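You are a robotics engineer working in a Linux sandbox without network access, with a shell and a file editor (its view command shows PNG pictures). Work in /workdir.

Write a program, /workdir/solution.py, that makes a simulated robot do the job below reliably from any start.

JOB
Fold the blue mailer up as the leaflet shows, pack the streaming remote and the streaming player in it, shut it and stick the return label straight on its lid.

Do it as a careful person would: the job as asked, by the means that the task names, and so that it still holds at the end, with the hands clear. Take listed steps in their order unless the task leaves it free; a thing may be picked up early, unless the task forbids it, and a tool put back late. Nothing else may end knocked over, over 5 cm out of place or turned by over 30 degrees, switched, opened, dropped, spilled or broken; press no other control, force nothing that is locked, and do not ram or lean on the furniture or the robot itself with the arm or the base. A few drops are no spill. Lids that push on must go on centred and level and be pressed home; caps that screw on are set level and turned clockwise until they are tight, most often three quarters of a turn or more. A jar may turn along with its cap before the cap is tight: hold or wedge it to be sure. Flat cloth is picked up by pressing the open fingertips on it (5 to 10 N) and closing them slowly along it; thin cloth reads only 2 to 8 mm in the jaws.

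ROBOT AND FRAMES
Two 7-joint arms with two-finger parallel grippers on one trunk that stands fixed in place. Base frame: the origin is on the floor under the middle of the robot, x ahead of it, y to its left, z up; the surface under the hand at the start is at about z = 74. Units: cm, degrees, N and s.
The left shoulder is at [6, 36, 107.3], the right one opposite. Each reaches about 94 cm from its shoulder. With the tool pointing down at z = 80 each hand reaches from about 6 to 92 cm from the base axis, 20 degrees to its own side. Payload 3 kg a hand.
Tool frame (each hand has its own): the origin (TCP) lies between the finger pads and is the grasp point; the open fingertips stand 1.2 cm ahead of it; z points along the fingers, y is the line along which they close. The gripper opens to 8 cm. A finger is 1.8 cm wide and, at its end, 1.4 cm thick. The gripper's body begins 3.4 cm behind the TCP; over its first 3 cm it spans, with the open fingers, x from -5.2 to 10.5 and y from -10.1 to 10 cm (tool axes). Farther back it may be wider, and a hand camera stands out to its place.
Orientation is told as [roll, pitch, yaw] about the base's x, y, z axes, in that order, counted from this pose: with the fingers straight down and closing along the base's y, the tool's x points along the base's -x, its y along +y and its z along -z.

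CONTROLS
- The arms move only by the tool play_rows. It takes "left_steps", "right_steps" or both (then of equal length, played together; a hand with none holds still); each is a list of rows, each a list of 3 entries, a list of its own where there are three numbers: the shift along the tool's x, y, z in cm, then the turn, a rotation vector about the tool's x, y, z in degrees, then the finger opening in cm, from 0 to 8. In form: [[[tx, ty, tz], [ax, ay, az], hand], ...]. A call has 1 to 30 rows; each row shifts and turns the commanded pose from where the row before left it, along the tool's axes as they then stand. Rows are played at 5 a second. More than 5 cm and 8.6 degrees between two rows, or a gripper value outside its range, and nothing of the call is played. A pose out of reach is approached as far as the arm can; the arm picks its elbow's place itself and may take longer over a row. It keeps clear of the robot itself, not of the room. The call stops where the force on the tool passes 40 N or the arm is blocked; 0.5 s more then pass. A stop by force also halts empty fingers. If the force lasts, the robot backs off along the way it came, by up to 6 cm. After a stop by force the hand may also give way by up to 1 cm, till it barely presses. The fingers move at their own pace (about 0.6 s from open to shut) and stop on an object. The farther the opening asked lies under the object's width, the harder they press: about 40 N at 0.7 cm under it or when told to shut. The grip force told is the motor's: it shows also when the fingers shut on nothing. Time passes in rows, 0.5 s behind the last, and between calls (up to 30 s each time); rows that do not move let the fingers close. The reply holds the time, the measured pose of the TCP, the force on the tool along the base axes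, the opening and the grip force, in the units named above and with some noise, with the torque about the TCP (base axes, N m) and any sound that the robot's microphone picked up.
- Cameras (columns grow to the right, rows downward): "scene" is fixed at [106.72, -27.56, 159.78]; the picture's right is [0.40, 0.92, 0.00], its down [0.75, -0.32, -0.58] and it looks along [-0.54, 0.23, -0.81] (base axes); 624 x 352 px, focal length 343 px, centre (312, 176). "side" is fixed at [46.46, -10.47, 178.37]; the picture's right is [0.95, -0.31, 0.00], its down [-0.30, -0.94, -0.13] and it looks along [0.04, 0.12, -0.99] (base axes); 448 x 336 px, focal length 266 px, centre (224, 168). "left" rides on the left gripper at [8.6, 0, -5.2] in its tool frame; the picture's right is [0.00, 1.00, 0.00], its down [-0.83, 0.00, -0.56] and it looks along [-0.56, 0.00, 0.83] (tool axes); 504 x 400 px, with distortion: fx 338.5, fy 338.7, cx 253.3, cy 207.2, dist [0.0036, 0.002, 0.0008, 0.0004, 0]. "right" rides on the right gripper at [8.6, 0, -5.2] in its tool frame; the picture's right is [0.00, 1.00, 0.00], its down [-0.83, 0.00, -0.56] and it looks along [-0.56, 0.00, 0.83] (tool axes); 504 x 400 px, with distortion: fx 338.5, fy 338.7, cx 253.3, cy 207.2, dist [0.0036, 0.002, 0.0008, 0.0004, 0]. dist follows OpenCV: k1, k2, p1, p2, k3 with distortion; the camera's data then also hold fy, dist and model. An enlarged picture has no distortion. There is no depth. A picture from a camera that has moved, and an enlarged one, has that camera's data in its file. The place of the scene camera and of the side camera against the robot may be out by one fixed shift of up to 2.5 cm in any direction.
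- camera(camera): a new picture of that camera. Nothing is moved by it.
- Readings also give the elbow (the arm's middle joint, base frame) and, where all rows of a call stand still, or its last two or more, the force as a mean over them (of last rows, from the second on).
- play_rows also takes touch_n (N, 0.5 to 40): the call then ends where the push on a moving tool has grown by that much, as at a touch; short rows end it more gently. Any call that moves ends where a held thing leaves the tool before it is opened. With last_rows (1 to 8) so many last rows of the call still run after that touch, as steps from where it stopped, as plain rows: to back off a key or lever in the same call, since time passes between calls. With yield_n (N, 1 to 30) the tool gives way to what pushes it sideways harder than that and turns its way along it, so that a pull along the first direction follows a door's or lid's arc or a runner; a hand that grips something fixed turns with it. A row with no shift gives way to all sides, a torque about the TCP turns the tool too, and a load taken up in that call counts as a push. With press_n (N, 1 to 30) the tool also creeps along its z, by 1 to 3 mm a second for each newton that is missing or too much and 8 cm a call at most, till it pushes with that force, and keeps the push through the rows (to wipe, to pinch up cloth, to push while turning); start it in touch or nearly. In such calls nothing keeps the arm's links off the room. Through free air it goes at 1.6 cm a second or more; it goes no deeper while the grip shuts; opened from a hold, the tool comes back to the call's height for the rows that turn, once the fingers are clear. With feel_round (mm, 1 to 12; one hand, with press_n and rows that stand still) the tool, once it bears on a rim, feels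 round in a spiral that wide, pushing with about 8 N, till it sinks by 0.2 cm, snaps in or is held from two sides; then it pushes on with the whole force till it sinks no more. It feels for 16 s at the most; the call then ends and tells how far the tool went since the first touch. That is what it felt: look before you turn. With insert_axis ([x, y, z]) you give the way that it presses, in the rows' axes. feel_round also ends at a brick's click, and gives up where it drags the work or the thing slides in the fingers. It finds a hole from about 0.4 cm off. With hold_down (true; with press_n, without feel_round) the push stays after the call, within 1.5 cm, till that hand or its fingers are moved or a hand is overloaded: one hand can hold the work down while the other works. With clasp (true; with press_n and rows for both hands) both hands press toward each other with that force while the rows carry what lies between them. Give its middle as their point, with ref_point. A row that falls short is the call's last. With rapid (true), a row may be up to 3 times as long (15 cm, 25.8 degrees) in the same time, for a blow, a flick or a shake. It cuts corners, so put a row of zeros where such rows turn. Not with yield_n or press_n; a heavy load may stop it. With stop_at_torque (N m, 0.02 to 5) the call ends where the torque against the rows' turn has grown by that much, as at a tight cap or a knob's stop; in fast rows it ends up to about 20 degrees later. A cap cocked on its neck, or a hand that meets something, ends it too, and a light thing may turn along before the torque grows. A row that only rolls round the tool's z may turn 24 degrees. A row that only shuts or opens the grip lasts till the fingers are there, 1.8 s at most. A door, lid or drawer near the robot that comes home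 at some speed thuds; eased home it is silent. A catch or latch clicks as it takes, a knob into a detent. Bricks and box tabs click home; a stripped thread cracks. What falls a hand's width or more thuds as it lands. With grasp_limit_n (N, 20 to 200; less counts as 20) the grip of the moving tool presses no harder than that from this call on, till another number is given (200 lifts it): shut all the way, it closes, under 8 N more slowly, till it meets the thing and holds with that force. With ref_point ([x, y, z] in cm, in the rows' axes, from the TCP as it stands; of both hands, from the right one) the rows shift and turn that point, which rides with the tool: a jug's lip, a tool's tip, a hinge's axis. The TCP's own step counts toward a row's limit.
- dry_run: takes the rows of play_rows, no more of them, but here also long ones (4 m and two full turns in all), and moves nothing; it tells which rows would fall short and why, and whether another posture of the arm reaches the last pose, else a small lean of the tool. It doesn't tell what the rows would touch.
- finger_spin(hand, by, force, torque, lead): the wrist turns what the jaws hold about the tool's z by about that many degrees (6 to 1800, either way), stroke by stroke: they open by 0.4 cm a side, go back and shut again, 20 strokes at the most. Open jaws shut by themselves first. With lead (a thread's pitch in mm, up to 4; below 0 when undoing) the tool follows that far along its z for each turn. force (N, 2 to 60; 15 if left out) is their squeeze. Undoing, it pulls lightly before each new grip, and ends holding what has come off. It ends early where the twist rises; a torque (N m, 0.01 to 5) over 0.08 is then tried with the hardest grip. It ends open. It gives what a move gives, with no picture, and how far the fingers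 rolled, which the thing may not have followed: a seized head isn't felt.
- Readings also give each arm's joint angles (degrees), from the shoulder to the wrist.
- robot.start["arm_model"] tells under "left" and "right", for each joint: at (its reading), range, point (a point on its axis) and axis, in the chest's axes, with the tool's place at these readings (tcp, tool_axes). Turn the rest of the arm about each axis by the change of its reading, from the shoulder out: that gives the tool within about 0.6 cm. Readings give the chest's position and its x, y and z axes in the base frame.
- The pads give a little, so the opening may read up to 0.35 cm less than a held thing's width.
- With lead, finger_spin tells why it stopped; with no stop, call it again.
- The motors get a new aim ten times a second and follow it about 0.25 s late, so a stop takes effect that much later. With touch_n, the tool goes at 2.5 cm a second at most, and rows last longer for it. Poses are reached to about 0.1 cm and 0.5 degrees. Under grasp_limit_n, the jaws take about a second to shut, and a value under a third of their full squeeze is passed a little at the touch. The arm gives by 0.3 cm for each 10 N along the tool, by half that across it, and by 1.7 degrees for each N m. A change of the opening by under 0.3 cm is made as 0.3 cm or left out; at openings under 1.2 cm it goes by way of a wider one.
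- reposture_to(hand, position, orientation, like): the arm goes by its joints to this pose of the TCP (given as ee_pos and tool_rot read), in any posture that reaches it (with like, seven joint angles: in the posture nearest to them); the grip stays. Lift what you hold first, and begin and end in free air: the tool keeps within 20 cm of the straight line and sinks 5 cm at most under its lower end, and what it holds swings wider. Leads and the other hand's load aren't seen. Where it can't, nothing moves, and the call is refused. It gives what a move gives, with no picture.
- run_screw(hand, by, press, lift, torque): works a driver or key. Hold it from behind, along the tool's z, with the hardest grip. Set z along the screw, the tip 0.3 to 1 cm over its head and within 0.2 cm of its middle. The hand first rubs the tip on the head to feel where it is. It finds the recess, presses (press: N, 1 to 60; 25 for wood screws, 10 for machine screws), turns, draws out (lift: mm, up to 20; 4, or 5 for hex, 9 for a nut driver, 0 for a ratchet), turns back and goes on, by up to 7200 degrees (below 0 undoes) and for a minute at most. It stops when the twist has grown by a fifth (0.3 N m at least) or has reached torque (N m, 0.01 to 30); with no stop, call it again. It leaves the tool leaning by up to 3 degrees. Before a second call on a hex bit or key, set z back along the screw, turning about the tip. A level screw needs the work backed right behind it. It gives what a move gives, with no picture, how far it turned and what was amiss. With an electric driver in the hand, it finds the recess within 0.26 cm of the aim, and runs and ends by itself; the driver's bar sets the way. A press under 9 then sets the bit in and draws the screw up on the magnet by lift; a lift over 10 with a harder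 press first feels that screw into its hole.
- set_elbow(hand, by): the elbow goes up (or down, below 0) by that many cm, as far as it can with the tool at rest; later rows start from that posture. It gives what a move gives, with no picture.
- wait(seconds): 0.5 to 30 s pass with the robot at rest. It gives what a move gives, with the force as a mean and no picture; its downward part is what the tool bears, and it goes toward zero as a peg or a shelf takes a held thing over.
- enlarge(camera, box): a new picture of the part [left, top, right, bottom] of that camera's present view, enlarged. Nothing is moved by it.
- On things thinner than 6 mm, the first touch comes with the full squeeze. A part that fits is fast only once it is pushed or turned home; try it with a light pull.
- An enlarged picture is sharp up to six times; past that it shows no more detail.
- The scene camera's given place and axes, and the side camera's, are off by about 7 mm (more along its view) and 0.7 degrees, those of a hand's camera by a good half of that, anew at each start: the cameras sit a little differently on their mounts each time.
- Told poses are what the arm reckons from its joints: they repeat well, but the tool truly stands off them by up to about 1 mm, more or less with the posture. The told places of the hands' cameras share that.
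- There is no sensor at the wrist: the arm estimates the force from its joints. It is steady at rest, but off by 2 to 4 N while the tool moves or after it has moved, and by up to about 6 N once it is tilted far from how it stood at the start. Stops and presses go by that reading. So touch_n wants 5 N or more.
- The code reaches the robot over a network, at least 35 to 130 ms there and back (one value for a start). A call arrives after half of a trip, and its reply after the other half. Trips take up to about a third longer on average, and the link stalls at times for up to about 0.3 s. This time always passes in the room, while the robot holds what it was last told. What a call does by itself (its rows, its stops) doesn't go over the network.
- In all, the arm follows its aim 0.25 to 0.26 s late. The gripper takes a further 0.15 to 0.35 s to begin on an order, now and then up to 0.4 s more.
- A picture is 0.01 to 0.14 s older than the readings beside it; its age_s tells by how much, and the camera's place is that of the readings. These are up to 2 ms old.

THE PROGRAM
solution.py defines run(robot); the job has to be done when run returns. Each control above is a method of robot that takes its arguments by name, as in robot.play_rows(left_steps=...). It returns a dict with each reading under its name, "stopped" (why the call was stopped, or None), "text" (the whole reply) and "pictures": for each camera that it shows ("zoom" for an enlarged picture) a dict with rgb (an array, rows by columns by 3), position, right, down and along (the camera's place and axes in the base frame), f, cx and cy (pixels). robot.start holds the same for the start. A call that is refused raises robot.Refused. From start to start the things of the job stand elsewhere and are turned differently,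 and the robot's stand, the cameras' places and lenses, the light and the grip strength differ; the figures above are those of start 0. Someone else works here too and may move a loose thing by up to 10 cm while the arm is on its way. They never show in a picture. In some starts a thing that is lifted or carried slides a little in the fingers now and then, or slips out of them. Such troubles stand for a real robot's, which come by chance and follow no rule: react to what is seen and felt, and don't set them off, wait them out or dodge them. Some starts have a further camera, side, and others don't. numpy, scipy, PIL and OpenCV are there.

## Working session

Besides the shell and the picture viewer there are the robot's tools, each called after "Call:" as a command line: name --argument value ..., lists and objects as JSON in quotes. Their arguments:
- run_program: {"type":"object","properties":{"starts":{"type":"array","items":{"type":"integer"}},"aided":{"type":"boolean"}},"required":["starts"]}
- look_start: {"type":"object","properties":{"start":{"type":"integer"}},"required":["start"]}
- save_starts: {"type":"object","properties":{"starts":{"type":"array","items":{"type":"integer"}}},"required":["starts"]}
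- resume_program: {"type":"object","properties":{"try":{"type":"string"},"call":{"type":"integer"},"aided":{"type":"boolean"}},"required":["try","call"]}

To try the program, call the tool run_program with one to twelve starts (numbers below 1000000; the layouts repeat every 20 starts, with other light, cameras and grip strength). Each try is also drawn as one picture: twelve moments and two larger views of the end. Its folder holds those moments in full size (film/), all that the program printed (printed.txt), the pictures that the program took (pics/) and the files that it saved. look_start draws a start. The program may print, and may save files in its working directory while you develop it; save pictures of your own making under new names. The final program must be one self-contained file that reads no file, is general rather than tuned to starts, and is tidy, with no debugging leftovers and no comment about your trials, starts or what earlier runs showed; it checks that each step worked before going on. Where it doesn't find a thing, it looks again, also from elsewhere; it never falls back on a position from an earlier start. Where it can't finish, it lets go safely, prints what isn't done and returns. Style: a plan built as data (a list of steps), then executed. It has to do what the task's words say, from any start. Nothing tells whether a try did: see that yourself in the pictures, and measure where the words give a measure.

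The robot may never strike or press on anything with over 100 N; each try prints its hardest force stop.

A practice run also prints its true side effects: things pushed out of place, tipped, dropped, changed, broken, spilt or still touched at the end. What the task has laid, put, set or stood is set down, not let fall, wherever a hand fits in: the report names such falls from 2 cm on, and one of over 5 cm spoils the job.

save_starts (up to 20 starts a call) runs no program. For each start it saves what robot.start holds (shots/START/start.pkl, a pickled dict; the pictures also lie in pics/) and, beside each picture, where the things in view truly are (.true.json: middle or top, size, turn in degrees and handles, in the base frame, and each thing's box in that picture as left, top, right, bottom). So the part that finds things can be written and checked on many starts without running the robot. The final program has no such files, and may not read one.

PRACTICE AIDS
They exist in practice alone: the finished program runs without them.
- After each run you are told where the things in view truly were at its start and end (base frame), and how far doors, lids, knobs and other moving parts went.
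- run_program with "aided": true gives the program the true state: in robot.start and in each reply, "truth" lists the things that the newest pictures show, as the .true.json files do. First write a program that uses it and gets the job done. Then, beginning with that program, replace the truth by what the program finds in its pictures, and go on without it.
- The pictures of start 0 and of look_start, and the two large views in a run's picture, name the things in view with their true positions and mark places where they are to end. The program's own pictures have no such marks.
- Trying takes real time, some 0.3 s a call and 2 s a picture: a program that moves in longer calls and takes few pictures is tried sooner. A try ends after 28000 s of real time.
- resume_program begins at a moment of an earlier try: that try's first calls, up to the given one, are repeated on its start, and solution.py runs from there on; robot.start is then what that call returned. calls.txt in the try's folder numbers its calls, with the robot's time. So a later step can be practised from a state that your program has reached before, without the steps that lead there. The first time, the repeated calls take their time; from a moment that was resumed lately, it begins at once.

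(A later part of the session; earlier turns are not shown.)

```bash
cd /workdir; cat src/b_eyes.py src/c_things.py
```

```text
# ---------------------------------------------------------------- seeing

LENS, LENS_AXIS = vec(8.6, 0, -6.4), vec(-0.56, 0, 0.83)       # a hand's camera, from between its fingertips
HAND_BALLS = [(0, y, -7.5, 4.3) for y in (-7.5, -4, 0, 4, 7.5)] + [(8.8, 0, -7.5, 3), (5, 0, -9.5, 2.2), (0, 0, -13, 7.5), (0, 0, -20, 7.5)]


def arm_balls(reply, h, fingers_only):
    """Balls (x, y, z, radius) that cover an arm."""
    tip, R, opening = reading(reply, h)
    balls = [(0, s * (opening / 2 + y), z, r) for s in (1, -1) for y, z, r in ((0.7, -0.8, 1.5), (1, -2.2, 1.7), (1.2, -3.8, 2))]
    balls = [(*(tip + R @ b[:3]), b[3]) for b in balls + ([] if fingers_only else HAND_BALLS)]
    if not fingers_only:
        elbow, wrist = np.array(reply[h + '_elbow']), tip - 22 * R[:, 2]
        joints = (wrist, elbow, vec(6, 36 * SIDE[h], 107), vec(6, 36 * SIDE[h], TABLE))
        balls += [(*p, 11.5) for a, b in zip(joints, joints[1:]) for p in np.linspace(a, b, 8)]
    return np.array(balls)


class View:
    """A picture, its camera, and which part of it no arm can be hiding."""

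    def __init__(self, name, picture, reply, mount):
        self.name, self.mount = name, mount
        self.place = np.array(picture['position'])
        self.axes = np.array([picture[k] for k in ('right', 'down', 'along')])
        self.f, self.centre = vec(picture['f'], picture.get('fy', picture['f'])), vec(picture['cx'], picture['cy']) - 0.5
        K = np.array([[self.f[0], 0, self.centre[0]], [0, self.f[1], self.centre[1]], [0, 0, 1]])
        rgb = cv2.undistort(np.ascontiguousarray(picture['rgb']), K, np.array(picture.get('dist', [0] * 5), float))
        rgb = cv2.GaussianBlur(rgb.astype(np.float32), (0, 0), 0.8)
        r, g, b = np.moveaxis(rgb, -1, 0)
        warm = np.clip(r - b, 0, None) * (r > g) * (g > b) * (b > 0.45 * r)
        self.rgb = rgb / np.median(rgb[warm >= 0.7 * np.percentile(warm, 95)], axis=0)       # the table's wood becomes (1, 1, 1)
        self.free = np.zeros(rgb.shape[:2], np.uint8)
        self.free[3:-3, 3:-3] = 1
        for h in HANDS:
            balls = arm_balls(reply, h, h == name)
            for (x, y), depth, r in zip(self.project(balls[:, :3]), self.local(balls[:, :3])[:, 2], balls[:, 3]):
                if depth > r:
                    slant = np.hypot(1, np.linalg.norm((vec(x, y) - self.centre) / self.f))
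                    cv2.circle(self.free, (int(x), int(y)), int(self.f[0] * r * min(slant, 1.5) / depth), 0, -1)

    def camera(self):
        """The camera's place and axes, corrected for how it sits on its mount."""
        error = self.mount[self.name]
        return self.place + error[:3] @ self.axes, cv2.Rodrigues(np.radians(error[3:]))[0] @ self.axes

    def local(self, points):
        place, axes = self.camera()
        return (points - place) @ axes.T

    def project(self, points):
        p = self.local(points)
        return self.centre + self.f * p[..., :2] / np.maximum(p[..., 2:], 1.0)

    def sample(self, image, pixels):
        pixels = pixels.astype(np.float32)
        return cv2.remap(image, pixels[..., 0], pixels[..., 1], cv2.INTER_LINEAR)

    def scale(self, point):
        """Pixels to a centimetre at that point."""
        return self.f[0] / np.linalg.norm(point - self.place)


def cover(shape, outlines, zoom=1.0):
    """A mask of the polygons, which are given in pixels."""
    mask = np.zeros(shape, np.uint8)
    for outline in outlines:
        cv2.fillPoly(mask, [np.rint(outline * (16 * zoom)).astype(np.int32)], 1, shift=4)
    return mask


class Fit:
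    """Matches a shape to pictures. The shape turns a state and an eye's place into polygons."""

    def __init__(self, shape, views, mask, signal):
        self.shape, self.views = shape, views
        self.signals = [signal(v.rgb) for v in views]
        self.masks = [mask(v.rgb) for v in views]

    def outlines(self, view, state):
        faces = self.shape(state, view.place)
        return np.split(view.project(np.vstack(faces)), np.cumsum([len(f) for f in faces])[:-1])

    def scorer(self, state):
        """A function of the state: the area (cm², summed over the views) that the shape covers rightly, less what it covers wrongly."""
        middle, votes = vec(state['x'], state['y'], TABLE), []
        for view, mask in zip(self.views, self.masks):
            zoom = min(1.0, 3.5 / view.scale(middle))
            vote = cv2.warpAffine(np.where(mask, 1.0, -1.0).astype(np.float32) * view.free, np.diag([zoom, zoom, 1])[:2],
                                  tuple(int(n * zoom) for n in mask.shape[::-1]))
            votes.append((view, zoom, vote / (zoom * view.scale(middle)) ** 2))
        return lambda s: sum(float(np.vdot(vote, cover(vote.shape, self.outlines(view, s), zoom))) for view, zoom, vote in votes)

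    def misfit(self, state):
        """The largest area (cm²) in any view where the picture and the shape disagree, in and close around the shape."""
        areas = []
        for view, mask in zip(self.views, self.masks):
            scale, shape = view.scale(vec(state['x'], state['y'], TABLE)), cover(mask.shape, self.outlines(view, state))
            near = cv2.distanceTransform(1 - shape, cv2.DIST_L2, 3) < 3 * scale
            wrong = ((shape != mask) & near & (view.free > 0)).astype(np.uint8)
            areas.append(cv2.morphologyEx(wrong, cv2.MORPH_OPEN, np.ones((int(0.9 * scale),) * 2, np.uint8)).sum() / scale ** 2)
        return max(areas)

    def search(self, state, spread, rounds=(1.0, 1.0, 0.5, 0.25, 0.12)):
        """Rough fit: try each value in turn over its spread, in ever finer steps."""
        score, guess = self.scorer(state), state

        def worth(s):
            return score(s) - sum(((s[k] - guess[k]) / spread[k]) ** 2 for k in spread)

        best = worth(state)
        for fine in rounds:
            for key, width in spread.items():
                for trial in [{**state, key: state[key] + d * width * fine / 4} for d in (-4, -3, -2, -1, 1, 2, 3, 4)]:
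                    value = worth(trial)
                    if value > best:
                        best, state = value, trial
        return state

    def edges(self, k, state, reach):
        """Points along the silhouette (as weights on the corners), their normals, and where the picture has its edge."""
        view, outlines = self.views[k], self.outlines(self.views[k], state)
        scale, first, rows = view.scale(vec(state['x'], state['y'], TABLE)), 0, []
        for outline in outlines:
            side = np.roll(outline, -1, 0) - outline
            outward = np.sign(np.sum(outline[:, 0] * side[:, 1] - outline[:, 1] * side[:, 0]))
            for i, length in enumerate(np.linalg.norm(side, axis=1)):
                n = int(min(length / (0.5 * scale), 60))
                rows += [(first + i, first + (i + 1) % len(side), (j + 0.5) / n, *(outward * vec(side[i, 1], -side[i, 0]) / length)) for j in range(n)]
            first += len(side)
        rows, corners = np.array(rows).reshape(-1, 5), np.vstack(outlines)
        a, b, f, normal = rows[:, 0].astype(int), rows[:, 1].astype(int), rows[:, 2:3], rows[:, 3:]
        points = corners[a] * (1 - f) + corners[b] * f
        offsets = np.arange(-int(reach * scale) - 3, int(reach * scale) + 4)
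        lines = points[:, None] + normal[:, None] * offsets[:, None]
        covered = view.sample(cover(view.free.shape, outlines), lines)
        keep = ~covered[:, offsets >= 2].any(1) & view.sample(view.free, lines).all(1)
        profile = view.sample(self.signals[k], lines)
        drop = profile[:, :-2] - profile[:, 2:]
        peak = np.argmax(drop[:, 1:-1] * (1 - 0.4 * np.abs(offsets[2:-2]) / offsets[-1]), axis=1) + 1
        left, mid, right = (drop[np.arange(len(peak)), peak + d] for d in (-1, 0, 1))
        keep &= (mid > 0.06) & (mid >= left) & (mid >= right)
        found = offsets[peak + 1] + 0.5 * (left - right) / np.minimum(left - 2 * mid + right, -1e-5)
        return [x[keep] for x in (a, b, f, normal / scale, points + normal * found[:, None])]

    def refine(self, state, spread, mounts=(), reaches=(0.8, 0.8, 0.5, 0.5, 0.3, 0.3)):
        """Fine fit on the edges; the mounts of the named cameras are fitted along. Also returns how many edge points agree."""
        keys, mount = list(spread), self.views[0].mount
        sigma = np.concatenate([[spread[k] for k in keys]] + [[0.5] * 3 + [0.6] * 3] * len(mounts))
        prior = np.concatenate([[state[k] for k in keys], np.zeros(6 * len(mounts))])
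        x = np.concatenate([prior[:len(keys)]] + [mount[c] for c in mounts])

        def unpack(x):
            mount.update(zip(mounts, x[len(keys):].reshape(-1, 6)))
            return {**state, **dict(zip(keys, x))}

        def misses(x):
            s, out = unpack(x), []
            for view, (a, b, f, normal, target) in zip(self.views, edges):
                corners = view.project(np.vstack(self.shape(s, view.place)))
                out.append(np.sum((corners[a] * (1 - f) + corners[b] * f - target) * normal, axis=1))
            return np.concatenate(out)

        for reach in reaches:
            edges = [self.edges(k, unpack(x), reach) for k in range(len(self.views))]
            miss = misses(x)
            J = np.array([misses(x + step) - miss for step in np.eye(len(x)) * 0.01]).T * 100
            move = np.zeros(len(x))
            for _ in range(5):
                weight = 1 / (1 + ((miss + J @ move) / (reach / 3)) ** 2) ** 2 / 0.2 ** 2
                move = -np.linalg.solve(J.T * weight @ J + np.diag(sigma ** -2.0), J.T @ (weight * miss) + (x - prior) / sigma ** 2)
            x = x + move
        return unpack(x), int(np.sum(np.abs(misses(x)) < 0.15))


# ---------------------------------------------------------------- the things

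def both_sides(*half):
    return list(half) + [(u, -v) for u, v in half[::-1]]


FRONT, BACK, SIDE_FOLD = -5.41, 5.39, 9.33
EAR = [(5.7, 9), (11.1, 9), (10.95, 11.65), (9.5, 14.03), (5.7, 14.03)]
# Each panel: its parent, a point on its crease, the way it lies from there, and its outline in the flat blank.
PANELS = {
    'front': (None, (FRONT, 0), (-1, 0), both_sides((FRONT, 9), (-11.31, 9), (-11.31, 1.15), (-10.35, 0.7))),
    'back': (None, (BACK, 0), (1, 0), both_sides((BACK, 9), (11.3, 9))),
    'lid': ('back', (11.3, 0), (1, 0), both_sides((11.3, 8.3), (21.77, 8.3))),
    'tuck': ('lid', (21.77, 0), (1, 0), both_sides((21.77, 7.8), (25.1, 7.8), (26.55, 7.2), (27.16, 5.8))),
}
for _s in (1, -1):
    for _name, _parent, _v, _outline in (
            ('outer', None, SIDE_FOLD, [(-5.6, SIDE_FOLD), (5.6, SIDE_FOLD), (5.6, 15.24), (-5.6, 15.24)]),
            ('top', ('outer', _s), 15.24, [(-5.15, 15.24), (5.15, 15.24), (5.15, 15.9), (-5.15, 15.9)]),
            ('inner', ('top', _s), 15.9, [(-5.15, 15.9), (5.15, 15.9), (4.85, 21.7), (-4.85, 21.7)]),
            ('front ear', 'front', 9, [(-u, v) for u, v in EAR]),
            ('back ear', 'back', 9, EAR),
            ('wing', 'lid', 8.2, [(11.6, 8.2), (12.35, 10.4), (14.05, 12), (16.3, 13.25), (19.45, 13.25), (21.27, 8.2)])):
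        PANELS[_name, _s] = _parent, (0, _v * _s), (0, _s), [(u, v * _s) for u, v in _outline]
CARD = {name: np.array([(u, v, 0) for u, v in panel[3]]) for name, panel in PANELS.items()}
CARD[None] = np.array([(u, v, 0) for u, v in both_sides((FRONT, SIDE_FOLD), (BACK, SIDE_FOLD))])


def turn_about(axis, deg):
    return cv2.Rodrigues(np.asarray(axis, float) * np.radians(deg))[0]


def panel_frames(state):
    """For each panel, the turn and the shift that take it from the flat blank to its place."""
    frames = {None: (turn_about(Z, state['yaw']), vec(state['x'], state['y'], TABLE + 0.15))}
    for name, (parent, crease, (du, dv), _) in PANELS.items():
        (R, t), fold, crease = frames[parent], turn_about((dv, -du, 0), state[name]), vec(*crease, 0)
        frames[name] = R @ fold, t + R @ (crease - fold @ crease)
    return frames


def mailer_faces(state, eye):
    """The faces of the card that are turned toward the eye."""
    return [CARD[name] @ R.T + t + 0.15 * np.sign((eye - t) @ R[:, 2]) * R[:, 2] for name, (R, t) in panel_frames(state).items()]


def height(state):
    return max(face[:, 2].max() for face in mailer_faces(state, Z))


def is_blue(rgb):
    r, g, b = np.moveaxis(rgb, -1, 0)
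    return cv2.dilate(((b > 2.3 * r + 0.05) & (b > 1.55 * g)).astype(np.uint8), np.ones((3, 3), np.uint8)) > 0


def is_white(rgb):
    r, g, b = np.moveaxis(rgb, -1, 0)
    return (b > 1.2 * r) & (r > 0.5)


def is_black(rgb):
    r, g, b = np.moveaxis(rgb, -1, 0)
    return ((r < 0.25) | (r < 0.55) & (b > 1.15 * r)) & ~is_blue(rgb)


# How a thing shows: which pixels may belong to it, and a signal that drops at its outline.
BLUE = is_blue, lambda rgb: rgb[..., 2] - 1.4 * rgb[..., 0]
WHITE = is_white, lambda rgb: 2 * (rgb[..., 2] - rgb[..., 0])
BLACK = is_black, lambda rgb: -rgb[..., 0]
PAPER = is_white, lambda rgb: rgb[..., 2]


class Slab:
    """A flat, square-cornered thing; its x runs along its length."""

    def __init__(self, name, length, width, height, colour):
        self.name, self.length, self.width, self.height, self.colour = name, length, width, height, colour

    def corners(self, margin=0.0):
        return np.array([(1, 1, 0), (-1, 1, 0), (-1, -1, 0), (1, -1, 0)]) * (self.length / 2 + margin, self.width / 2 + margin, 0)

    def faces(self, state, eye):
        foot = Frame((state['x'], state['y'], state['z']), state['yaw']).point(self.corners())
        top = foot + self.height * Z
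        return [top] + [np.array([foot[k - 1], foot[k], top[k], top[k - 1]]) for k in range(4) if self.height]


REMOTE = Slab('the remote', 13.2, 3.6, 1.6, BLACK)
PLAYER = Slab('the player', 8.8, 5.2, 1.7, WHITE)
LABEL = Slab('the label', 8.5, 6.0, 0.0, PAPER)
FEEDER = Slab('the feeder', 15.4, 12.0, 7.5, BLACK)      # with the label's free end; its middle lies 2.9 cm beyond the label's

PITCH = 0.25
GRID = np.stack(np.meshgrid(np.arange(15, 100, PITCH), np.arange(-70, 70, PITCH), indexing='ij'), -1)


def from_above(views, mask, z):
    """On the grid at height z: the share of the views that show the mask's colour there, and where any view sees."""
    points, hits, looks = np.dstack([GRID, np.full(GRID.shape[:2], z)]), 0.0, 0.0
    for view in views:
        pixels = view.project(points)
        seen = view.sample(view.free, pixels) * (view.local(points)[..., 2] > 1)
        hits, looks = hits + seen * view.sample(mask(view.rgb).astype(np.float32), pixels), looks + seen
    return (hits / np.maximum(looks, 1)).astype(np.float32), looks > 0


def find_blank(views):
    """The rough state of the flat blank, or None."""
    share, _ = from_above(views, is_blue, TABLE + 0.3)
    n, patch, stats, _ = cv2.connectedComponentsWithStats((share > 0.4).astype(np.uint8))
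    if n < 2 or stats[1:, 4].max() * PITCH ** 2 < 500:
        return None
    x, y = GRID[patch == 1 + stats[1:, 4].argmax()].mean(0)
    fit = Fit(mailer_faces, views, *BLUE)
    trials = [{**dict.fromkeys(PANELS, 0.0), 'x': x - 5.6 * cs(a)[0], 'y': y - 5.6 * cs(a)[1], 'yaw': float(a)} for a in range(-180, 180, 6)]
    return fit.search(max(trials, key=fit.scorer(trials[0])), {'x': 4, 'y': 4, 'yaw': 10})


def find_slab(views, slab, near, within):
    """The place of a thing that rests at the height of `near`, and `within` so many cm of it; or None."""
    z, where = near[2], np.linalg.norm(GRID - near[:2], axis=-1) < within
    share, seen = from_above(views, slab.colour[0], z + 0.7 * slab.height)
    share = np.where(seen, cv2.morphologyEx(share, cv2.MORPH_CLOSE, np.ones((5, 5), np.uint8)), 0.5).astype(np.float32)
    best, half = (0.55, None), int((slab.length / 2 + 3) / PITCH)
    for yaw in range(-90, 90, 6):
        inner, gap, outer = (cover((2 * half + 1,) * 2, [(slab.corners(m) @ rot(Z, yaw).T)[:, 1::-1] / PITCH + half]) for m in (-0.2, 0.6, 1.8))
        match = cv2.filter2D(share, -1, inner / inner.sum() - (outer - gap) / (outer - gap).sum()) * where
        if match.max() > best[0]:
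            x, y = GRID.reshape(-1, 2)[match.argmax()]
            best = match.max(), {'x': x, 'y': y, 'z': z, 'yaw': float(yaw)}
    if best[1] is None:
        return None
    state, _ = Fit(slab.faces, views, *slab.colour).refine(best[1], {'x': 1, 'y': 1, 'yaw': 8}, reaches=(0.5, 0.4, 0.3, 0.3))
    return Frame((state['x'], state['y'], z), state['yaw'])


def find_edge(views, y):
    """The x of the table's near edge, around this y."""
    red, seen = from_above(views, lambda rgb: np.minimum(rgb[..., 0], 0.8), TABLE)
    near = np.abs(GRID[0, :, 1] - y) < 30
    rise = ((red[2:] - red[:-2]) * (seen[2:] & seen[:-2]))[:, near].mean(1) * (GRID[1:-1, 0, 0] < 60)
    k = rise.argmax()
    return float(np.average(GRID[k:k + 3, 0, 0], weights=np.maximum(rise[k - 1:k + 2], 0)))
```

```bash
cd /workdir; cat src/d_steps.py
```

```text
# ---------------------------------------------------------------- handling the mailer
# Places on the mailer are told in its own frame: u toward the lid, v to the left, z up from the table.

FINGER = 0.9        # half a finger's width
PAD = 1.8           # length of a finger's pad
RIM = 6.06          # height of the lid's hinge
LEFT_LIMIT = 37     # the hands fold to the right of this y; the things to pack wait beyond it
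HIGH, UPRIGHT = (6.0, 3.8, 29), (3.1, 3.8, 0)                # holds on the front wall: along, height, lean
CORNER = vec(-2.6, 6.6, 6.35), ori(-50, 30, 140), 6.0        # a fingertip each on the front and the side wall
SIDE_TOP = vec(-3.4, 8.9, 6.6), rot(Y, -15) @ ori(-90, 30, 90), 0.0
ASIDE = vec(-3.9, 8.7, 6.85), ori(-90, 45, 90), 0.0          # on the side wall, clear of the closing lid


def through(*knots, pitch):
    """Rows of numbers that run through the knots, in steps of at most `pitch` in each column."""
    rows = [np.array(knots[0], float)]
    for a, b in zip(knots, knots[1:]):
        n = int(np.max(np.abs(np.subtract(b, a)) / pitch)) + 1
        rows += list(np.linspace(a, b, n + 1)[1:])
    return rows


def way(*frames, pitch):
    """Frames that lead through the given ones."""
    return [Frame(r[:3], r[3]) for r in through(*[(*f.o, f.yaw) for f in frames], pitch=(pitch, pitch, pitch, 3.5 * pitch))[1:]]


def turned(pose, pivot, R):
    return pivot + R @ (pose[0] - pivot), R @ pose[1], pose[2]


class Flap:
    """A flap seen from its hinge: x runs along the hinge, y out along the flat flap."""

    def __init__(self, frame, length, flip=False):
        self.frame, self.length, self.flip = frame, length, flip

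    def touch(self, out, z, lean, up=0.0):
        """The pose with the inward edge of the shut fingertips (or a point `up` their side) at (out, z)."""
        R = rot(X, -lean) @ ori(-90)
        return self.frame.pose(vec(0, out, z) - R @ vec(-FINGER, 0, -up), R @ rot(Z, 180 * self.flip), 0.0)

    def edge(self, angle, lean, up, off=0.0):
        """The pose with the flap's edge, at `angle`, lying `up` the side of the fingers."""
        c, s = cs(angle)
        return self.touch(self.length * c + off, 0.15 + self.length * s, lean, up)

    def arc(self, *knots, pitch=2.5):
        """Poses that push the flap's outer face; each knot is (angle, radius, lean)."""
        rows = [(*cs(angle), radius, lean) for angle, radius, lean in through(*knots, pitch=(pitch, 1, 5))]
        return [self.touch(r * c + 0.15 * s, 0.15 + r * s - 0.15 * c, lean) for c, s, r, lean in rows]


class Bench:
    """What is known of the table and the mailer, and the ways to look at them."""

    def __init__(self, robot):
        self.robot, self.arms = robot, Arms(robot)
        self.mount = {h: np.zeros(6) for h in HANDS}
        self.shape = dict.fromkeys(PANELS, 0.0)     # the angles that the creases should have by now
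        self.state = None                           # the mailer as last seen: x, y, yaw and the creases' angles
        self.place = {}                             # where the other things were last seen
        self.edge = None                            # x of the table's near edge
        self.clear = TABLE + 22                     # a height at which the hands pass over everything

    @property
    def box(self):
        return Frame((self.state['x'], self.state['y'], TABLE), self.state['yaw'])

    @box.setter
    def box(self, frame):
        self.state = {**self.state, 'x': frame.o[0], 'y': frame.o[1], 'yaw': frame.yaw}

    def view(self, h):
        return View(h, self.robot.camera(camera=h)['pictures'][h], self.arms.reply, self.mount)

    def view_from(self, h, target, R=ori(0, 15, 0), distance=46):
        self.arms.travel(h, at(target, R, 8.0, LENS + distance * LENS_AXIS), TABLE + 28)
        return self.view(h)

    def park(self, *hands):
        for h in hands or HANDS:
            self.arms.park(h, self.clear + 2)

    def look(self, changed=()):
        """Find the mailer again with the parked hands' cameras; `changed` gives the angles expected of creases just worked."""
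        changed = dict(changed)
        fit = Fit(mailer_faces, [self.view(h) for h in HANDS if self.arms.parked(h)], *BLUE)
        guess = max({**self.state, **self.shape, **changed}, self.state, key=fit.scorer(self.state))
        for room, bend in ((1.5, 5), (8, 30)):
            spread = {'x': room, 'y': room, 'yaw': 3 * room, **{name: 40 if name in changed else bend for name in PANELS}}
            state, _ = fit.refine(fit.search(guess, spread), spread)
            if fit.misfit(state) < 25:
                self.state = state
                return
        raise Trouble('the mailer is not to be made out')

    def find(self, h, slab, near, within):
        """Look for a thing around `near`, if need be from several places."""
        for off in ((0, 0, 0), (-9, 6 * SIDE[h], 0), (2, -9 * SIDE[h], 0)):
            self.place[slab] = find_slab([self.view_from(h, near + off)], slab, near, within)
            if self.place[slab]:
                return self.place[slab]
        raise Trouble(slab.name + ' is not to be seen')

    def survey(self):
        """Find the blank, learn from it how the cameras sit on their mounts, and find the table's edge and the feeder."""
        self.park()
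        views = [self.view(h) for h in HANDS]
        state = find_blank(views)
        middle = Frame((state['x'], state['y'], TABLE), state['yaw']).point((6, 0, 0)) if state else vec(55, 0, TABLE)
        for h, s in SIDE.items():
            target = vec(min(middle[0], 56), s * max(s * middle[1], -8), TABLE)
            views += [self.view_from(h, target), self.view_from(h, target, ori(-45 * s, 20, -45 * s), 44)]
            self.park(h)
        state = find_blank(views)
        if state is None:
            raise Trouble('the mailer is not to be seen')
        fit = Fit(mailer_faces, views, *BLUE)
        self.state, _ = fit.refine(state, {'x': 5, 'y': 5, 'yaw': 10}, HANDS, (3, 2, 1.5, 1, 0.6, 0.4, 0.3, 0.3))
        if fit.misfit(self.state) > 25:
            raise Trouble('the pictures of the mailer do not agree')
        self.edge = find_edge(views[2:], self.state['y'])
        self.find('right', LABEL, vec(self.edge + 20, -38, TABLE + FEEDER.height), 24)

    def lane(self, right, left):
        """The range of y in which the mailer leaves that much room to the feeder and to the left."""
        low = max(self.place[LABEL].sub((2.9, 0, 0), 0).point(FEEDER.corners())[:, 1].max() + right, -8)
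        return low, max(LEFT_LIMIT - left, low + 1)


class Holds(Bench):
    """Ways to hold the mailer and to move it."""

    def on_side(self, s, tip, R, opening):
        """A pose given for the mailer's left side, mirrored if s is -1."""
        mirror = np.diag([1.0, s, 1.0])
        return self.box.pose(mirror @ tip, mirror @ R @ mirror, opening)

    def hold_down(self, h, pose, force):
        """Come down to the pose and keep pressing there."""
        self.arms.travel(h, shifted(pose, 1.5 * Z), self.clear)
        self.arms.move(h, pose, step=0.15, rest=1)
        self.arms.move(h, pose, rest=10, press_n=force, hold_down=True, insert_axis=(-Z @ pose[1]).tolist())

    def hold_flap(self, force):
        self.hold_down('left', self.on_side(1, vec(0, 17.5, 0.7), ori(-90, 20, 90), 7.0), force)

    def hold_rim(self, s, hold, force):
        self.hold_down(HAND[s], self.on_side(s, *hold), force)

    def let_up(self, h, by=4.0):
        self.arms.resync(h)
        self.arms.settle(h, shifted(self.arms.pose[h], by * Z), step=1.0)

    def pinch(self, h, pose, depth):
        """Come astride a wall along the fingers, which are open as the pose has it, and shut them on it."""
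        arms = self.arms
        arms.travel(h, shifted(pose, -depth * pose[1][:, 2]), self.clear)
        arms.settle(h, pose, step=1.0)
        arms.move(h, [pose[:2] + (g,) for g in [*np.arange(pose[2] - 1, 1.5, -1), 1.2]])
        arms.grip(h, 0.0)
        if not 0.1 < arms.width(h) < 0.6:
            raise Trouble('the card is not between the fingers')

    def unpinch(self, h, opening=5.0, by=5.0):
        arms = self.arms
        arms.move(h, [arms.pose[h][:2] + (g,) for g in np.linspace(arms.width(h), opening, 6)[1:]], rest=2)
        arms.settle(h, shifted(arms.pose[h], -by * arms.pose[h][1][:, 2]), step=1.2)

    def pinch_front(self, s, grasp):
        """Take the front wall by its faces, near its end s."""
        (along, height, lean), angle = grasp, self.state['front']
        self.held = float(np.clip(angle, 73, 90))
        fold = rot(Y, self.held - 90)
        pose = self.on_side(s, vec(FRONT, along, 0.15) + height * fold @ Z, fold @ ori(-90, lean, 90), 0.0)
        self.pinch(HAND[s], shifted(pose, height * (cs(min(angle, 90))[1] - cs(self.held)[1]) * Z, 5.0), 8.3 - height)
        self.arms.move(HAND[s], [shifted(pose, 0.4 * Z)] * 3 + [pose], step=0.2, rest=1)

    def lean_front(self, h, angle):
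        pose, hinge = self.arms.pose[h], self.box.point((FRONT, 0, 0.15))
        self.arms.move(h, [turned(pose, hinge, rot(self.box.M[:, 1], a)) for a, in through((0,), (angle - self.held,), pitch=4)], rest=1)
        self.held = angle

    def astride_tuck(self, s, chain, opening=0.0):
        """The hand on the tuck flap's edge, with the creases of back wall, lid and tuck flap at the angles of the chain."""
        along, height, lean = self.grasp
        u, z = vec(BACK, 0.15) + vec(5.91, 10.47, height) @ np.transpose(cs(np.cumsum(chain)))
        return self.on_side(s, vec(u, along, z), rot(Y, 90 - sum(chain)) @ ori(-90, lean, 90), opening)

    def pinch_tuck(self, s, grasp):
        self.chain, self.grasp = (self.state['back'], self.state['lid'], self.state['tuck']), grasp
        self.pinch(HAND[s], self.astride_tuck(s, self.chain, 8.0), 7 - grasp[1])

    def bend_lid(self, s, chain, n=12):
        """The poses in which the hand on the tuck flap brings the three creases to these angles."""
        rows, self.chain = np.linspace(self.chain, chain, n + 1)[1:], chain
        return [self.astride_tuck(s, r) for r in rows]

    def drag(self, goal):
        """Draw the flat blank over the table with a fingertip of each hand."""
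        arms, start = self.arms, self.box

        def poses(box, z):
            return {h: box.pose(vec(0, v, z), ori(-90 * SIDE[h]), 0.0) for h, v in (('left', 17.5), ('right', -8.3))}

        for h in HANDS:
            arms.travel(h, poses(start, 1.5)[h], self.clear)
        arms.both(poses(start, 0.0), step=0.2, rest=2)
        shift = goal.o - start.o
        clear = Frame(start.o + (0.4 * min(shift[0], 0), max(shift[1], 0), 0), start.yaw)
        beyond = Frame(goal.o + shift * (0.06 + 0.5 / max(np.linalg.norm(shift), 0.7)), goal.yaw)      # the fingertips slip a little
        arms.both({h: [poses(f, 0.0)[h] for f in way(start, clear, beyond, pitch=0.45)] for h in HANDS}, rest=1)
        arms.both(poses(beyond, 3.0), step=0.5)
        self.box = goal

    def slide(self, goal):
        """Draw the mailer over the table by its front wall."""
        arms, h, start = self.arms, 'left', self.box
        self.pinch_front(1, UPRIGHT)
        tip, R, _ = arms.pose[h]
        arms.move(h, [f.pose(start.local(tip), start.M.T @ R, 0.0) for f in way(start, goal, pitch=0.7)], rest=1)
        self.box = goal
        self.unpinch(h)

    def bring(self, station):
        """Have the mailer stand square where the next step has room."""
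        (low, high), flat = self.lane(station.right, station.left), self.state['front'] < 35
        x, slack = (self.edge + 6.8, 0.6) if flat else (min(55, self.edge + 27), 2.0)
        goal = Frame((x, np.clip(0, low + 0.5, high - 0.5), TABLE), 0)
        for _ in range(4):
            if abs(self.state['x'] - x) < slack and low - 0.5 < self.state['y'] < high + 0.5 and abs(self.state['yaw']) < 4:
                return
            (self.drag if flat else self.slide)(goal)
            self.park()
            self.look()
        raise Trouble('the mailer does not come to its place')


class Folding(Holds):

    def raise_front(self):
        """One finger holds the floor while the other, beyond the table's edge, rolls the wall up."""
        arms, h, inner = self.arms, 'left', 2.0

        def pose(lean, opening, z=-0.4, back=0.0):
            heel = 1.4 * (lean > 0)
            place = (FRONT + inner + heel - back, 3.2, z)
            return self.box.pose(*at(place, ori(-90, lean, 0), opening, (0, opening / 2 + heel, 0)))

        def bearing(angle):
            """The pose with the upper corner of the outer pad on the wall, 5 cm from its crease."""
            leans = np.arange(-17, 30.1, 0.5)
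            (c, s), (cos, sin), heel = cs(leans), cs(angle), 1.4 * (leans > 0)
            u, z = inner + heel + PAD * s, PAD * c
            span = (u * sin + z * cos + 0.15) / np.maximum(c * sin - s * cos, 1e-3)
            k = np.argmin(np.abs((z + span * s) * sin - (u - span * c) * cos - 5.0))
            return pose(leans[k], float(np.clip(span[k] - heel[k], 1.4, 8)))

        arms.travel(h, pose(-17, 8, 6, 1.6), self.clear)
        arms.move(h, [pose(-17, 8, 0.9, 1.6), pose(-17, 8, 0.7)], step=0.8)
        arms.move(h, pose(-17, 8), step=0.2, rest=1)
        arms.move(h, pose(-17, 7.2), rest=3)
        for angles in (range(4, 61, 3), range(61, 92, 3), range(94, 119, 3)):
            arms.move(h, [bearing(a) for a in angles], rest=2)
        arms.move(h, [pose(*r) for r in through((30, 1.6, -0.4), (28, 5, -0.1), (18, 8, 0.5), pitch=(2, 0.5, 1))], rest=2)
        arms.settle(h, pose(18, 8, 7), step=1.0)

    def draw_floor(self, x):
        """Draw the blank to this x with the left hand, which is pressing on its floor, and turn its lid toward the right arm."""
        for _ in range(3):
            start, (tip, R, opening) = self.box, self.arms.pose['left']
            goal = Frame((x, start.o[1], TABLE), -9)
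            self.arms.move('left', [f.pose(start.local(tip), start.M.T @ R, opening) for f in way(start, goal, pitch=0.4)], rest=1)
            self.box = goal
            self.look()
            if abs(self.state['x'] - x) < 0.4:
                return

    def bend_back(self):
        """Tip the blank over the table's edge so that the lid rises, get under it and bend it up."""
        arms, h = self.arms, 'left'
        press = self.box.pose(vec(0, 4, -0.05), ori(-90), 6.0)
        arms.travel(h, shifted(press, 1.5 * Z), self.clear)
        arms.move(h, press, step=0.2, rest=1)
        self.draw_floor(self.edge + 1)
        tipped = [turned(arms.pose[h], vec(self.edge + 0.5, 0, TABLE), rot(Y, -a)) for a in range(13)]
        arms.move(h, tipped, rest=1)
        lid = Flap(self.box.sub((BACK, -4, 0), -90), 21.66, flip=True)
        arms.travel('right', lid.edge(7, 18, 1.5, 1.5), self.clear)
        arms.move('right', [lid.edge(7, 18, 1.5), lid.edge(14, 20, 2.2)], step=0.5)
        arms.move(h, tipped[::-1], rest=1)
        lift = [lid.edge(a, 20 + (a - 14) * 0.25, 2.2, -0.3) for a in range(14, 53, 2)]
        arms.move('right', lift + lift[::-2] + [lid.edge(12, 18, 2.2, 1.5)])
        self.park('right')
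        self.look({'back': 13, 'lid': 6})
        self.draw_floor(max(self.edge + 2, 39.5))
        self.check_lid_edge()
        self.let_up(h, 7)

    def check_lid_edge(self):
        if self.state['back'] + 0.7 * self.state['lid'] < 8:
            raise Trouble("there is no room for a finger under the lid's edge")

    def raise_back(self):
        """Get under the lid's edge again and fold the back wall far over."""
        arms, h = self.arms, 'right'
        self.hold_flap(20)
        self.look({'back': 8, 'lid': 5})
        self.check_lid_edge()
        lid = Flap(self.box.sub((BACK, -3, 0), -90), 21.66, flip=True)
        arms.travel(h, lid.edge(7, 16, 1.5, 1.5), self.clear)
        arms.move(h, lid.edge(7, 16, 1.5), step=0.5)
        arms.move(h, [lid.edge(a, 16 + (a - 8) * 0.22, 2.2, -0.3) for a in np.arange(10, 63, 2.5)])
        knots = (64, 19.3, 28), (100, 18.6, 30), (112, 13, 30), (130, 13, 15), (149, 13, 15)
        arms.move(h, lid.arc(*knots), rest=2)
        arms.move(h, lid.arc(*knots[:1:-1], (95, 19, 30), (66, 19.5, 28), (62, 25, 15), pitch=4))
        self.let_up('left')

    def crease_front(self):
        """Fold the front wall flat in, so that it springs back to upright."""
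        self.hold_flap(20)
        push = Flap(self.box.sub((FRONT, -4, 0), 90), 5.8).arc((35, 5, 0), (186, 5, 0), pitch=3)
        self.arms.travel('right', push[0], self.clear)
        self.arms.play({'right': push}, rest=2)
        self.arms.move('right', push[-4:8:-2])
        self.let_up('left')

    def fold_ears(self, s):
        self.pinch_front(-s, HIGH)
        self.lean_front(HAND[-s], 86)
        self.fold_back_ear(s)
        self.fold_front_ear(s)
        self.park(HAND[s])
        self.unpinch(HAND[-s])

    def fold_back_ear(self, s):
        """Turn the ear in with the rear pad, passing under the lid's wing."""
        arms, h, wall = self.arms, HAND[s], rot(Y, 90 - self.state['back'])

        def pose(angle, radius, yaw, lean, opening, z, tilt):
            c, n = cs(angle)
            edge = -FINGER * np.clip((angle - 90) / 30, 0, 1)
            place = vec(BACK, 9, 0.15) + wall @ vec(0.15 * c - radius * n, radius * c + 0.15 * n, z)
            return self.on_side(s, *at(place, rot(X, -tilt) @ ori(yaw - 90, lean, yaw + 90), opening, (edge, opening / 2, 0)))

        knots = ((-22, 4.4, 0, 25, 8, 1.4, 0), (0, 3.9, 0, 25, 8, 1.2, 0), (25, 4, 32, 20, 8, 1.2, 0), (50, 4, 60, 9, 6.5, 1.3, 0),
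                 (75, 4, 78, 7, 3.5, 1.8, 10), (100, 4, 85, 7, 2, 2.3, 22), (122, 3.9, 88, 7, 1.8, 2.5, 26), (170, 3.9, 90, 7, 1.8, 2.5, 26))
        back = knots[-1], knots[-2], (85, 4, 85, 7, 3, 3, 20), (80, 4, 85, 7, 3, 7.5, 15)
        start, out = pose(*knots[0]), s * self.box.M[:, 1]
        arms.travel(h, shifted(start, 3.5 * out + 5 * Z), self.clear)
        arms.move(h, [shifted(start, 2 * out), start], step=1.0)
        arms.move(h, [pose(*r) for r in through(*knots, pitch=(5, 1, 6, 5, 1, 1, 4))], rest=1)
        arms.move(h, [pose(*r) for r in through(*back, pitch=(8, 1, 6, 5, 1, 1, 4))])

    def fold_front_ear(self, s):
        """Turn the ear in with the shut fingers."""
        arms, h, wall = self.arms, HAND[s], rot(Y, self.held - 90)

        def pose(angle, z):
            c, n = cs(angle)
            off = 0.15 + 1.4 * abs(c) + FINGER * abs(n)
            place = vec(FRONT, 9, 0.15) + wall @ vec(3.5 * n - off * c, 3.5 * c + off * n, z)
            return self.on_side(s, place, ori(-90, 12, 90), 0.0)

        arms.travel(h, pose(-75, 8), self.clear)
        arms.move(h, pose(-75, 2.2), step=1.0)
        arms.move(h, [pose(*r) for r in through((-75, 2.2), (145, 2.2), pitch=(5, 1))], rest=1)
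        arms.move(h, [pose(*r) for r in through((145, 2.2), (70, 2.2), (50, 4), (50, 8), pitch=(8, 1))])

    def raise_side(self, s):
        """Roll the mailer so that the side flap leaves the table, get a pad under it and stand it up."""
        arms, h, holder = self.arms, HAND[s], HAND[-s]

        def pose(angle, radius, lean, opening):
            c, n = cs(angle)
            place = vec(-0.3, SIDE_FOLD + radius * c + 0.15 * n, 0.15 + radius * n - 0.15 * c)
            return self.on_side(s, *at(place, ori(0, lean, 90), opening, (0, opening / 2, -PAD)))

        self.pinch_front(-s, HIGH)
        self.lean_front(holder, 80)
        rolled = [turned(arms.pose[holder], self.box.point((0, -SIDE_FOLD * s, 0)), rot(self.box.M[:, 0], s * a)) for a in range(8)]
        arms.move(holder, rolled, rest=1)
        start, out = pose(15, 11.6, 38, 8), 2.5 * s * self.box.M[:, 1]
        knots = (19, 11.3, 38, 8), (45, 10.3, 32, 6), (70, 10, 20, 3.5), (96, 10, 10, 2.5)
        arms.travel(h, shifted(start, out + 3 * Z), self.clear)
        arms.move(h, [shifted(start, out - 0.4 * Z), shifted(start, -0.4 * Z), pose(*knots[0])], step=0.5)
        arms.move(holder, rolled[::-1], rest=1)
        arms.move(h, [pose(*r) for r in through(*knots, pitch=(3, 1, 5, 1))], rest=1)
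        arms.move(h, [pose(*r) for r in through(knots[3], knots[2], (40, 11, 25, 7), (40, 17, 25, 7), pitch=(5, 1.5, 5, 1))])
        self.park(h)
        self.lean_front(holder, 90)
        self.unpinch(holder)

    def roll_inner(self, s, meanwhile=lambda n: {}):
        """Stand the side flap up again and roll its inner wall over the ears."""
        arms, h = self.arms, HAND[s]

        def pose(outer, inner, radius, lean):
            (a, b), (c, n), (cos, sin) = cs(outer), cs(outer + inner), cs(lean)
            half = cs(outer + inner / 2)
            top = vec(SIDE_FOLD + 5.91 * a + 0.66 * half[0], 0.15 + 5.91 * b + 0.66 * half[1])
            v, z = top + radius * vec(c, n) + (0.15 + 1.4 * max(0, n * cos + c * sin)) * vec(n, -c)
            opening = 5.2 if inner < 85 else min(5.2, (SIDE_FOLD + 0.15 - v) / cos)
            return self.on_side(s, *at((-1.6, v, z), rot(Y, -8) @ ori(0, lean, 90), opening, (0, -opening / 2, 0)))

        def sweep(*knots):
            return [pose(*r) for r in through(*knots, pitch=(3, 4, 1, 3))]

        arms.travel(h, shifted(pose(28, 0, 5.5, 28), self.box.M @ vec(0, 2 * s, 5)), self.clear)
        arms.move(h, sweep((28, 0, 5.5, 28), (60, 0, 4.2, 28), (90, 10, 3.8, 28)), rest=2)
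        arms.move(h, sweep((90, 10, 3.8, 28), (90, 70, 3.6, 28)), rest=2)
        over = sweep((90, 70, 3.6, 28), (90, 100, 3.6, 25))
        arms.both({h: over, **meanwhile(len(over))}, step=0.6, rest=2)
        arms.move(h, sweep((90, 100, 3.6, 25), (90, 135, 3.6, 15)), rest=2)

    def latch(self, s):
        """Squeeze the double wall and rock the hand, which walks the tabs over the floor into their slots."""
        arms, h = self.arms, HAND[s]

        def pose(z, gap, lean, opening=None):
            tip, R, _ = at((-1.6, SIDE_FOLD + 0.15, z), rot(Y, -8) @ ori(0, lean, 90), gap, (0, gap / 2, 0))
            return self.on_side(s, tip, R, gap if opening is None else opening)

        arms.move(h, [pose(3.4, 4, 6)] + [pose(1.9, gap, 0) for gap in (4, 3.4, 2.8, 2.2)], step=0.4)
        for lean in (0, 6, 12, 16, 8) + (0, 6, 13, 6) * 8:
            width = min(arms.width(h), 2.4)
            arms.move(h, pose(1.9, max(width - 0.35, 0.95), lean, max(width - 0.8, 0)), turn=2, rest=2)
            if lean == 0 and arms.width(h) < 1.03:
                return
        raise Trouble('the tabs have not clicked home')

    def lock_right(self):
        """The left hand holds the back wall upright by the tuck flap, while the right one locks its side."""
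        self.pinch_tuck(1, (5.4, 3.0, 25))
        self.roll_inner(-1, lambda n: {'left': self.bend_lid(1, (93, 16, 7), n)})
        self.arms.move('left', self.bend_lid(1, (90, -2, 3)), rest=1)
        self.latch(-1)
        self.arms.move('left', self.bend_lid(1, (90, -26, 10)), rest=1)
        self.unpinch('left')
        self.park('left')
        self.unpinch('right', 3.5, 6)

    def lock_left(self):
        self.hold_rim(-1, SIDE_TOP, 15)
        self.roll_inner(1)
        self.latch(1)
        self.let_up('right')
        self.park('right')
        self.unpinch('left', 3.5, 6)

    def fold_wing(self, s):
        """Turn the lid's wing in with the shut fingers, pushing near the lid's hinge."""
        arms, h, lid = self.arms, HAND[s], rot(Y, -self.state['lid'])

        def pose(angle, radius, yaw, off=0.0):
            (c, n), R = cs(angle), rot(Z, yaw) @ ori(-90, 55, 90)
            normal = vec(c, n, 0)
            off += 0.15 + np.abs(normal @ R[:, :2]) @ (FINGER, 1.4)
            return self.on_side(s, vec(BACK, 8.2, RIM) + lid @ (vec(-n, c, 0) * radius + off * normal + 4.5 * Z), lid @ R, 0.0)

        self.hold_rim(-s, CORNER, 25)
        arms.travel(h, pose(0, 7.5, 0, 1.0), self.clear)
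        arms.move(h, pose(0, 3.4, 0, 1.0), step=1.0)
        knots = (0, 3.4, 0), (60, 3.9, 10), (100, 3.9, 15), (140, 3.7, 25), (185, 3.5, 30)
        arms.move(h, [pose(*r) for r in through(*knots, pitch=(4, 1, 5))], rest=1)
        arms.move(h, [pose(*r) for r in through((185, 3.5, 30, 0), (100, 3.9, 15, 0), (70, 3.9, 10, 0.5), (70, 3.9, 10, 4), pitch=(8, 1, 5, 1))])
        self.park(h)
        self.let_up(HAND[-s])

    def crease_tuck(self):
        """Fold the tuck flap in while the same grip bends the lid back, out of the way."""
        self.hold_rim(1, ASIDE, 18)
        self.pinch_tuck(-1, (3.0, 1.0, 0))
        for chain in ((88, -15, 30), (88, -40, 60), (88, -70, 90), (88, -100, 117), (88, -60, 62)):
            self.arms.move('right', self.bend_lid(-1, chain), rest=1)
        self.unpinch('right')
        self.park('right')
        self.let_up('left')

    def on_lid(self, lid, below, tuck=None):
        """A point on the lid's outer face, `below` its front crease, or as far down the tuck flap."""
        def along(angle, length, off):
            c, n = cs(angle)
            return vec(off * c - length * n, 0, length * c + off * n)

        return vec(BACK, 0, RIM) + along(lid, 10.47, 0) + (along(lid, -below, 0.15) if tuck is None else along(lid + tuck, below, 0.15))

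    def bring_lid_over(self):
        """Push the lid down from behind with the side of the fingers, which sets its crease."""
        arms, h = self.arms, 'left'

        def pose(lid):
            place, up = (self.on_lid(lid, 1.6), 0) if lid > 0 else (self.on_lid(lid, 0), 1.6)
            return self.box.pose(*at(place + 2 * Y, ori(0, np.interp(lid, (-35, 0), (10, 0)), 0), 4.0, (FINGER, 0, -up)))

        self.hold_rim(-1, ASIDE, 15)
        start = shifted(pose(self.state['lid']), 2 * self.box.M[:, 0])
        arms.travel(h, shifted(start, 7 * Z), self.clear)
        arms.move(h, start, step=1.0)
        arms.move(h, [pose(a) for a, in through((self.state['lid'],), (0,), (38,), pitch=3)], rest=1)
        arms.move(h, [pose(a) for a in range(34, -24, -4)])
        self.park(h)
        self.let_up('right')

    def tuck_in(self):
        """Turn the tuck flap in between the fingers, lead it behind the front wall and press the lid home."""
        arms, h = self.arms, 'left'

        def pose(lid, below, pitch, opening):
            return self.box.pose(*at(self.on_lid(lid, below) + Y, rot(Y, -pitch) @ ori(-90), opening, (0, opening / 2, 0)))

        def astride(lid, below, tuck):
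            u, _, z = self.on_lid(lid, below) - self.on_lid(lid, 3.8, tuck)
            return pose(lid, below, np.degrees(np.arctan2(z, u)), np.hypot(u, z))

        def sweep(shape, *knots):
            return [shape(*r) for r in through(*knots, pitch=(2, 0.3, 3, 0.5)[:len(knots[0])])]

        self.hold_rim(-1, ASIDE, 15)
        arms.travel(h, shifted(pose(-20, 1.5, -18, 8), 7 * Z), self.clear)
        knots = (-20, 1.5, -18, 8), (-5, 2.3, -18, 8), (38, 2.3, -20, 8), (38, 2.6, -28, 7.4), (38, 4.4, -32, 7.6)
        arms.move(h, sweep(pose, *knots), step=0.8, rest=1)
        arms.move(h, sweep(astride, (38, 4.4, 50), (38, 4.8, 70), (38, 6, 95), (38, 6, 121)), rest=1)
        arms.resync('right')
        arms.move('right', shifted(arms.pose['right'], self.box.M @ vec(-1, -8, 4)), step=1.5)
        self.park('right')
        arms.move(h, sweep(astride, (38, 6, 121), (60, 6, 123), (70, 6, 123)), rest=1)
        arms.move(h, sweep(pose, (70, 6, 19, 5.3), (70, 6, 10, 7), (73, 6, -8, 8)), rest=1)
        self.let_up(h, 6)

    def press_lid(self):
        self.arms.travel('left', self.box.pose(vec(-3.5, 0, 11), ori(), 6.0), self.clear)
        self.arms.move('left', self.box.pose(vec(-3.5, 0, RIM - 0.15), ori(), 6.0), step=0.3, rest=2)
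        self.let_up('left', 6)
```

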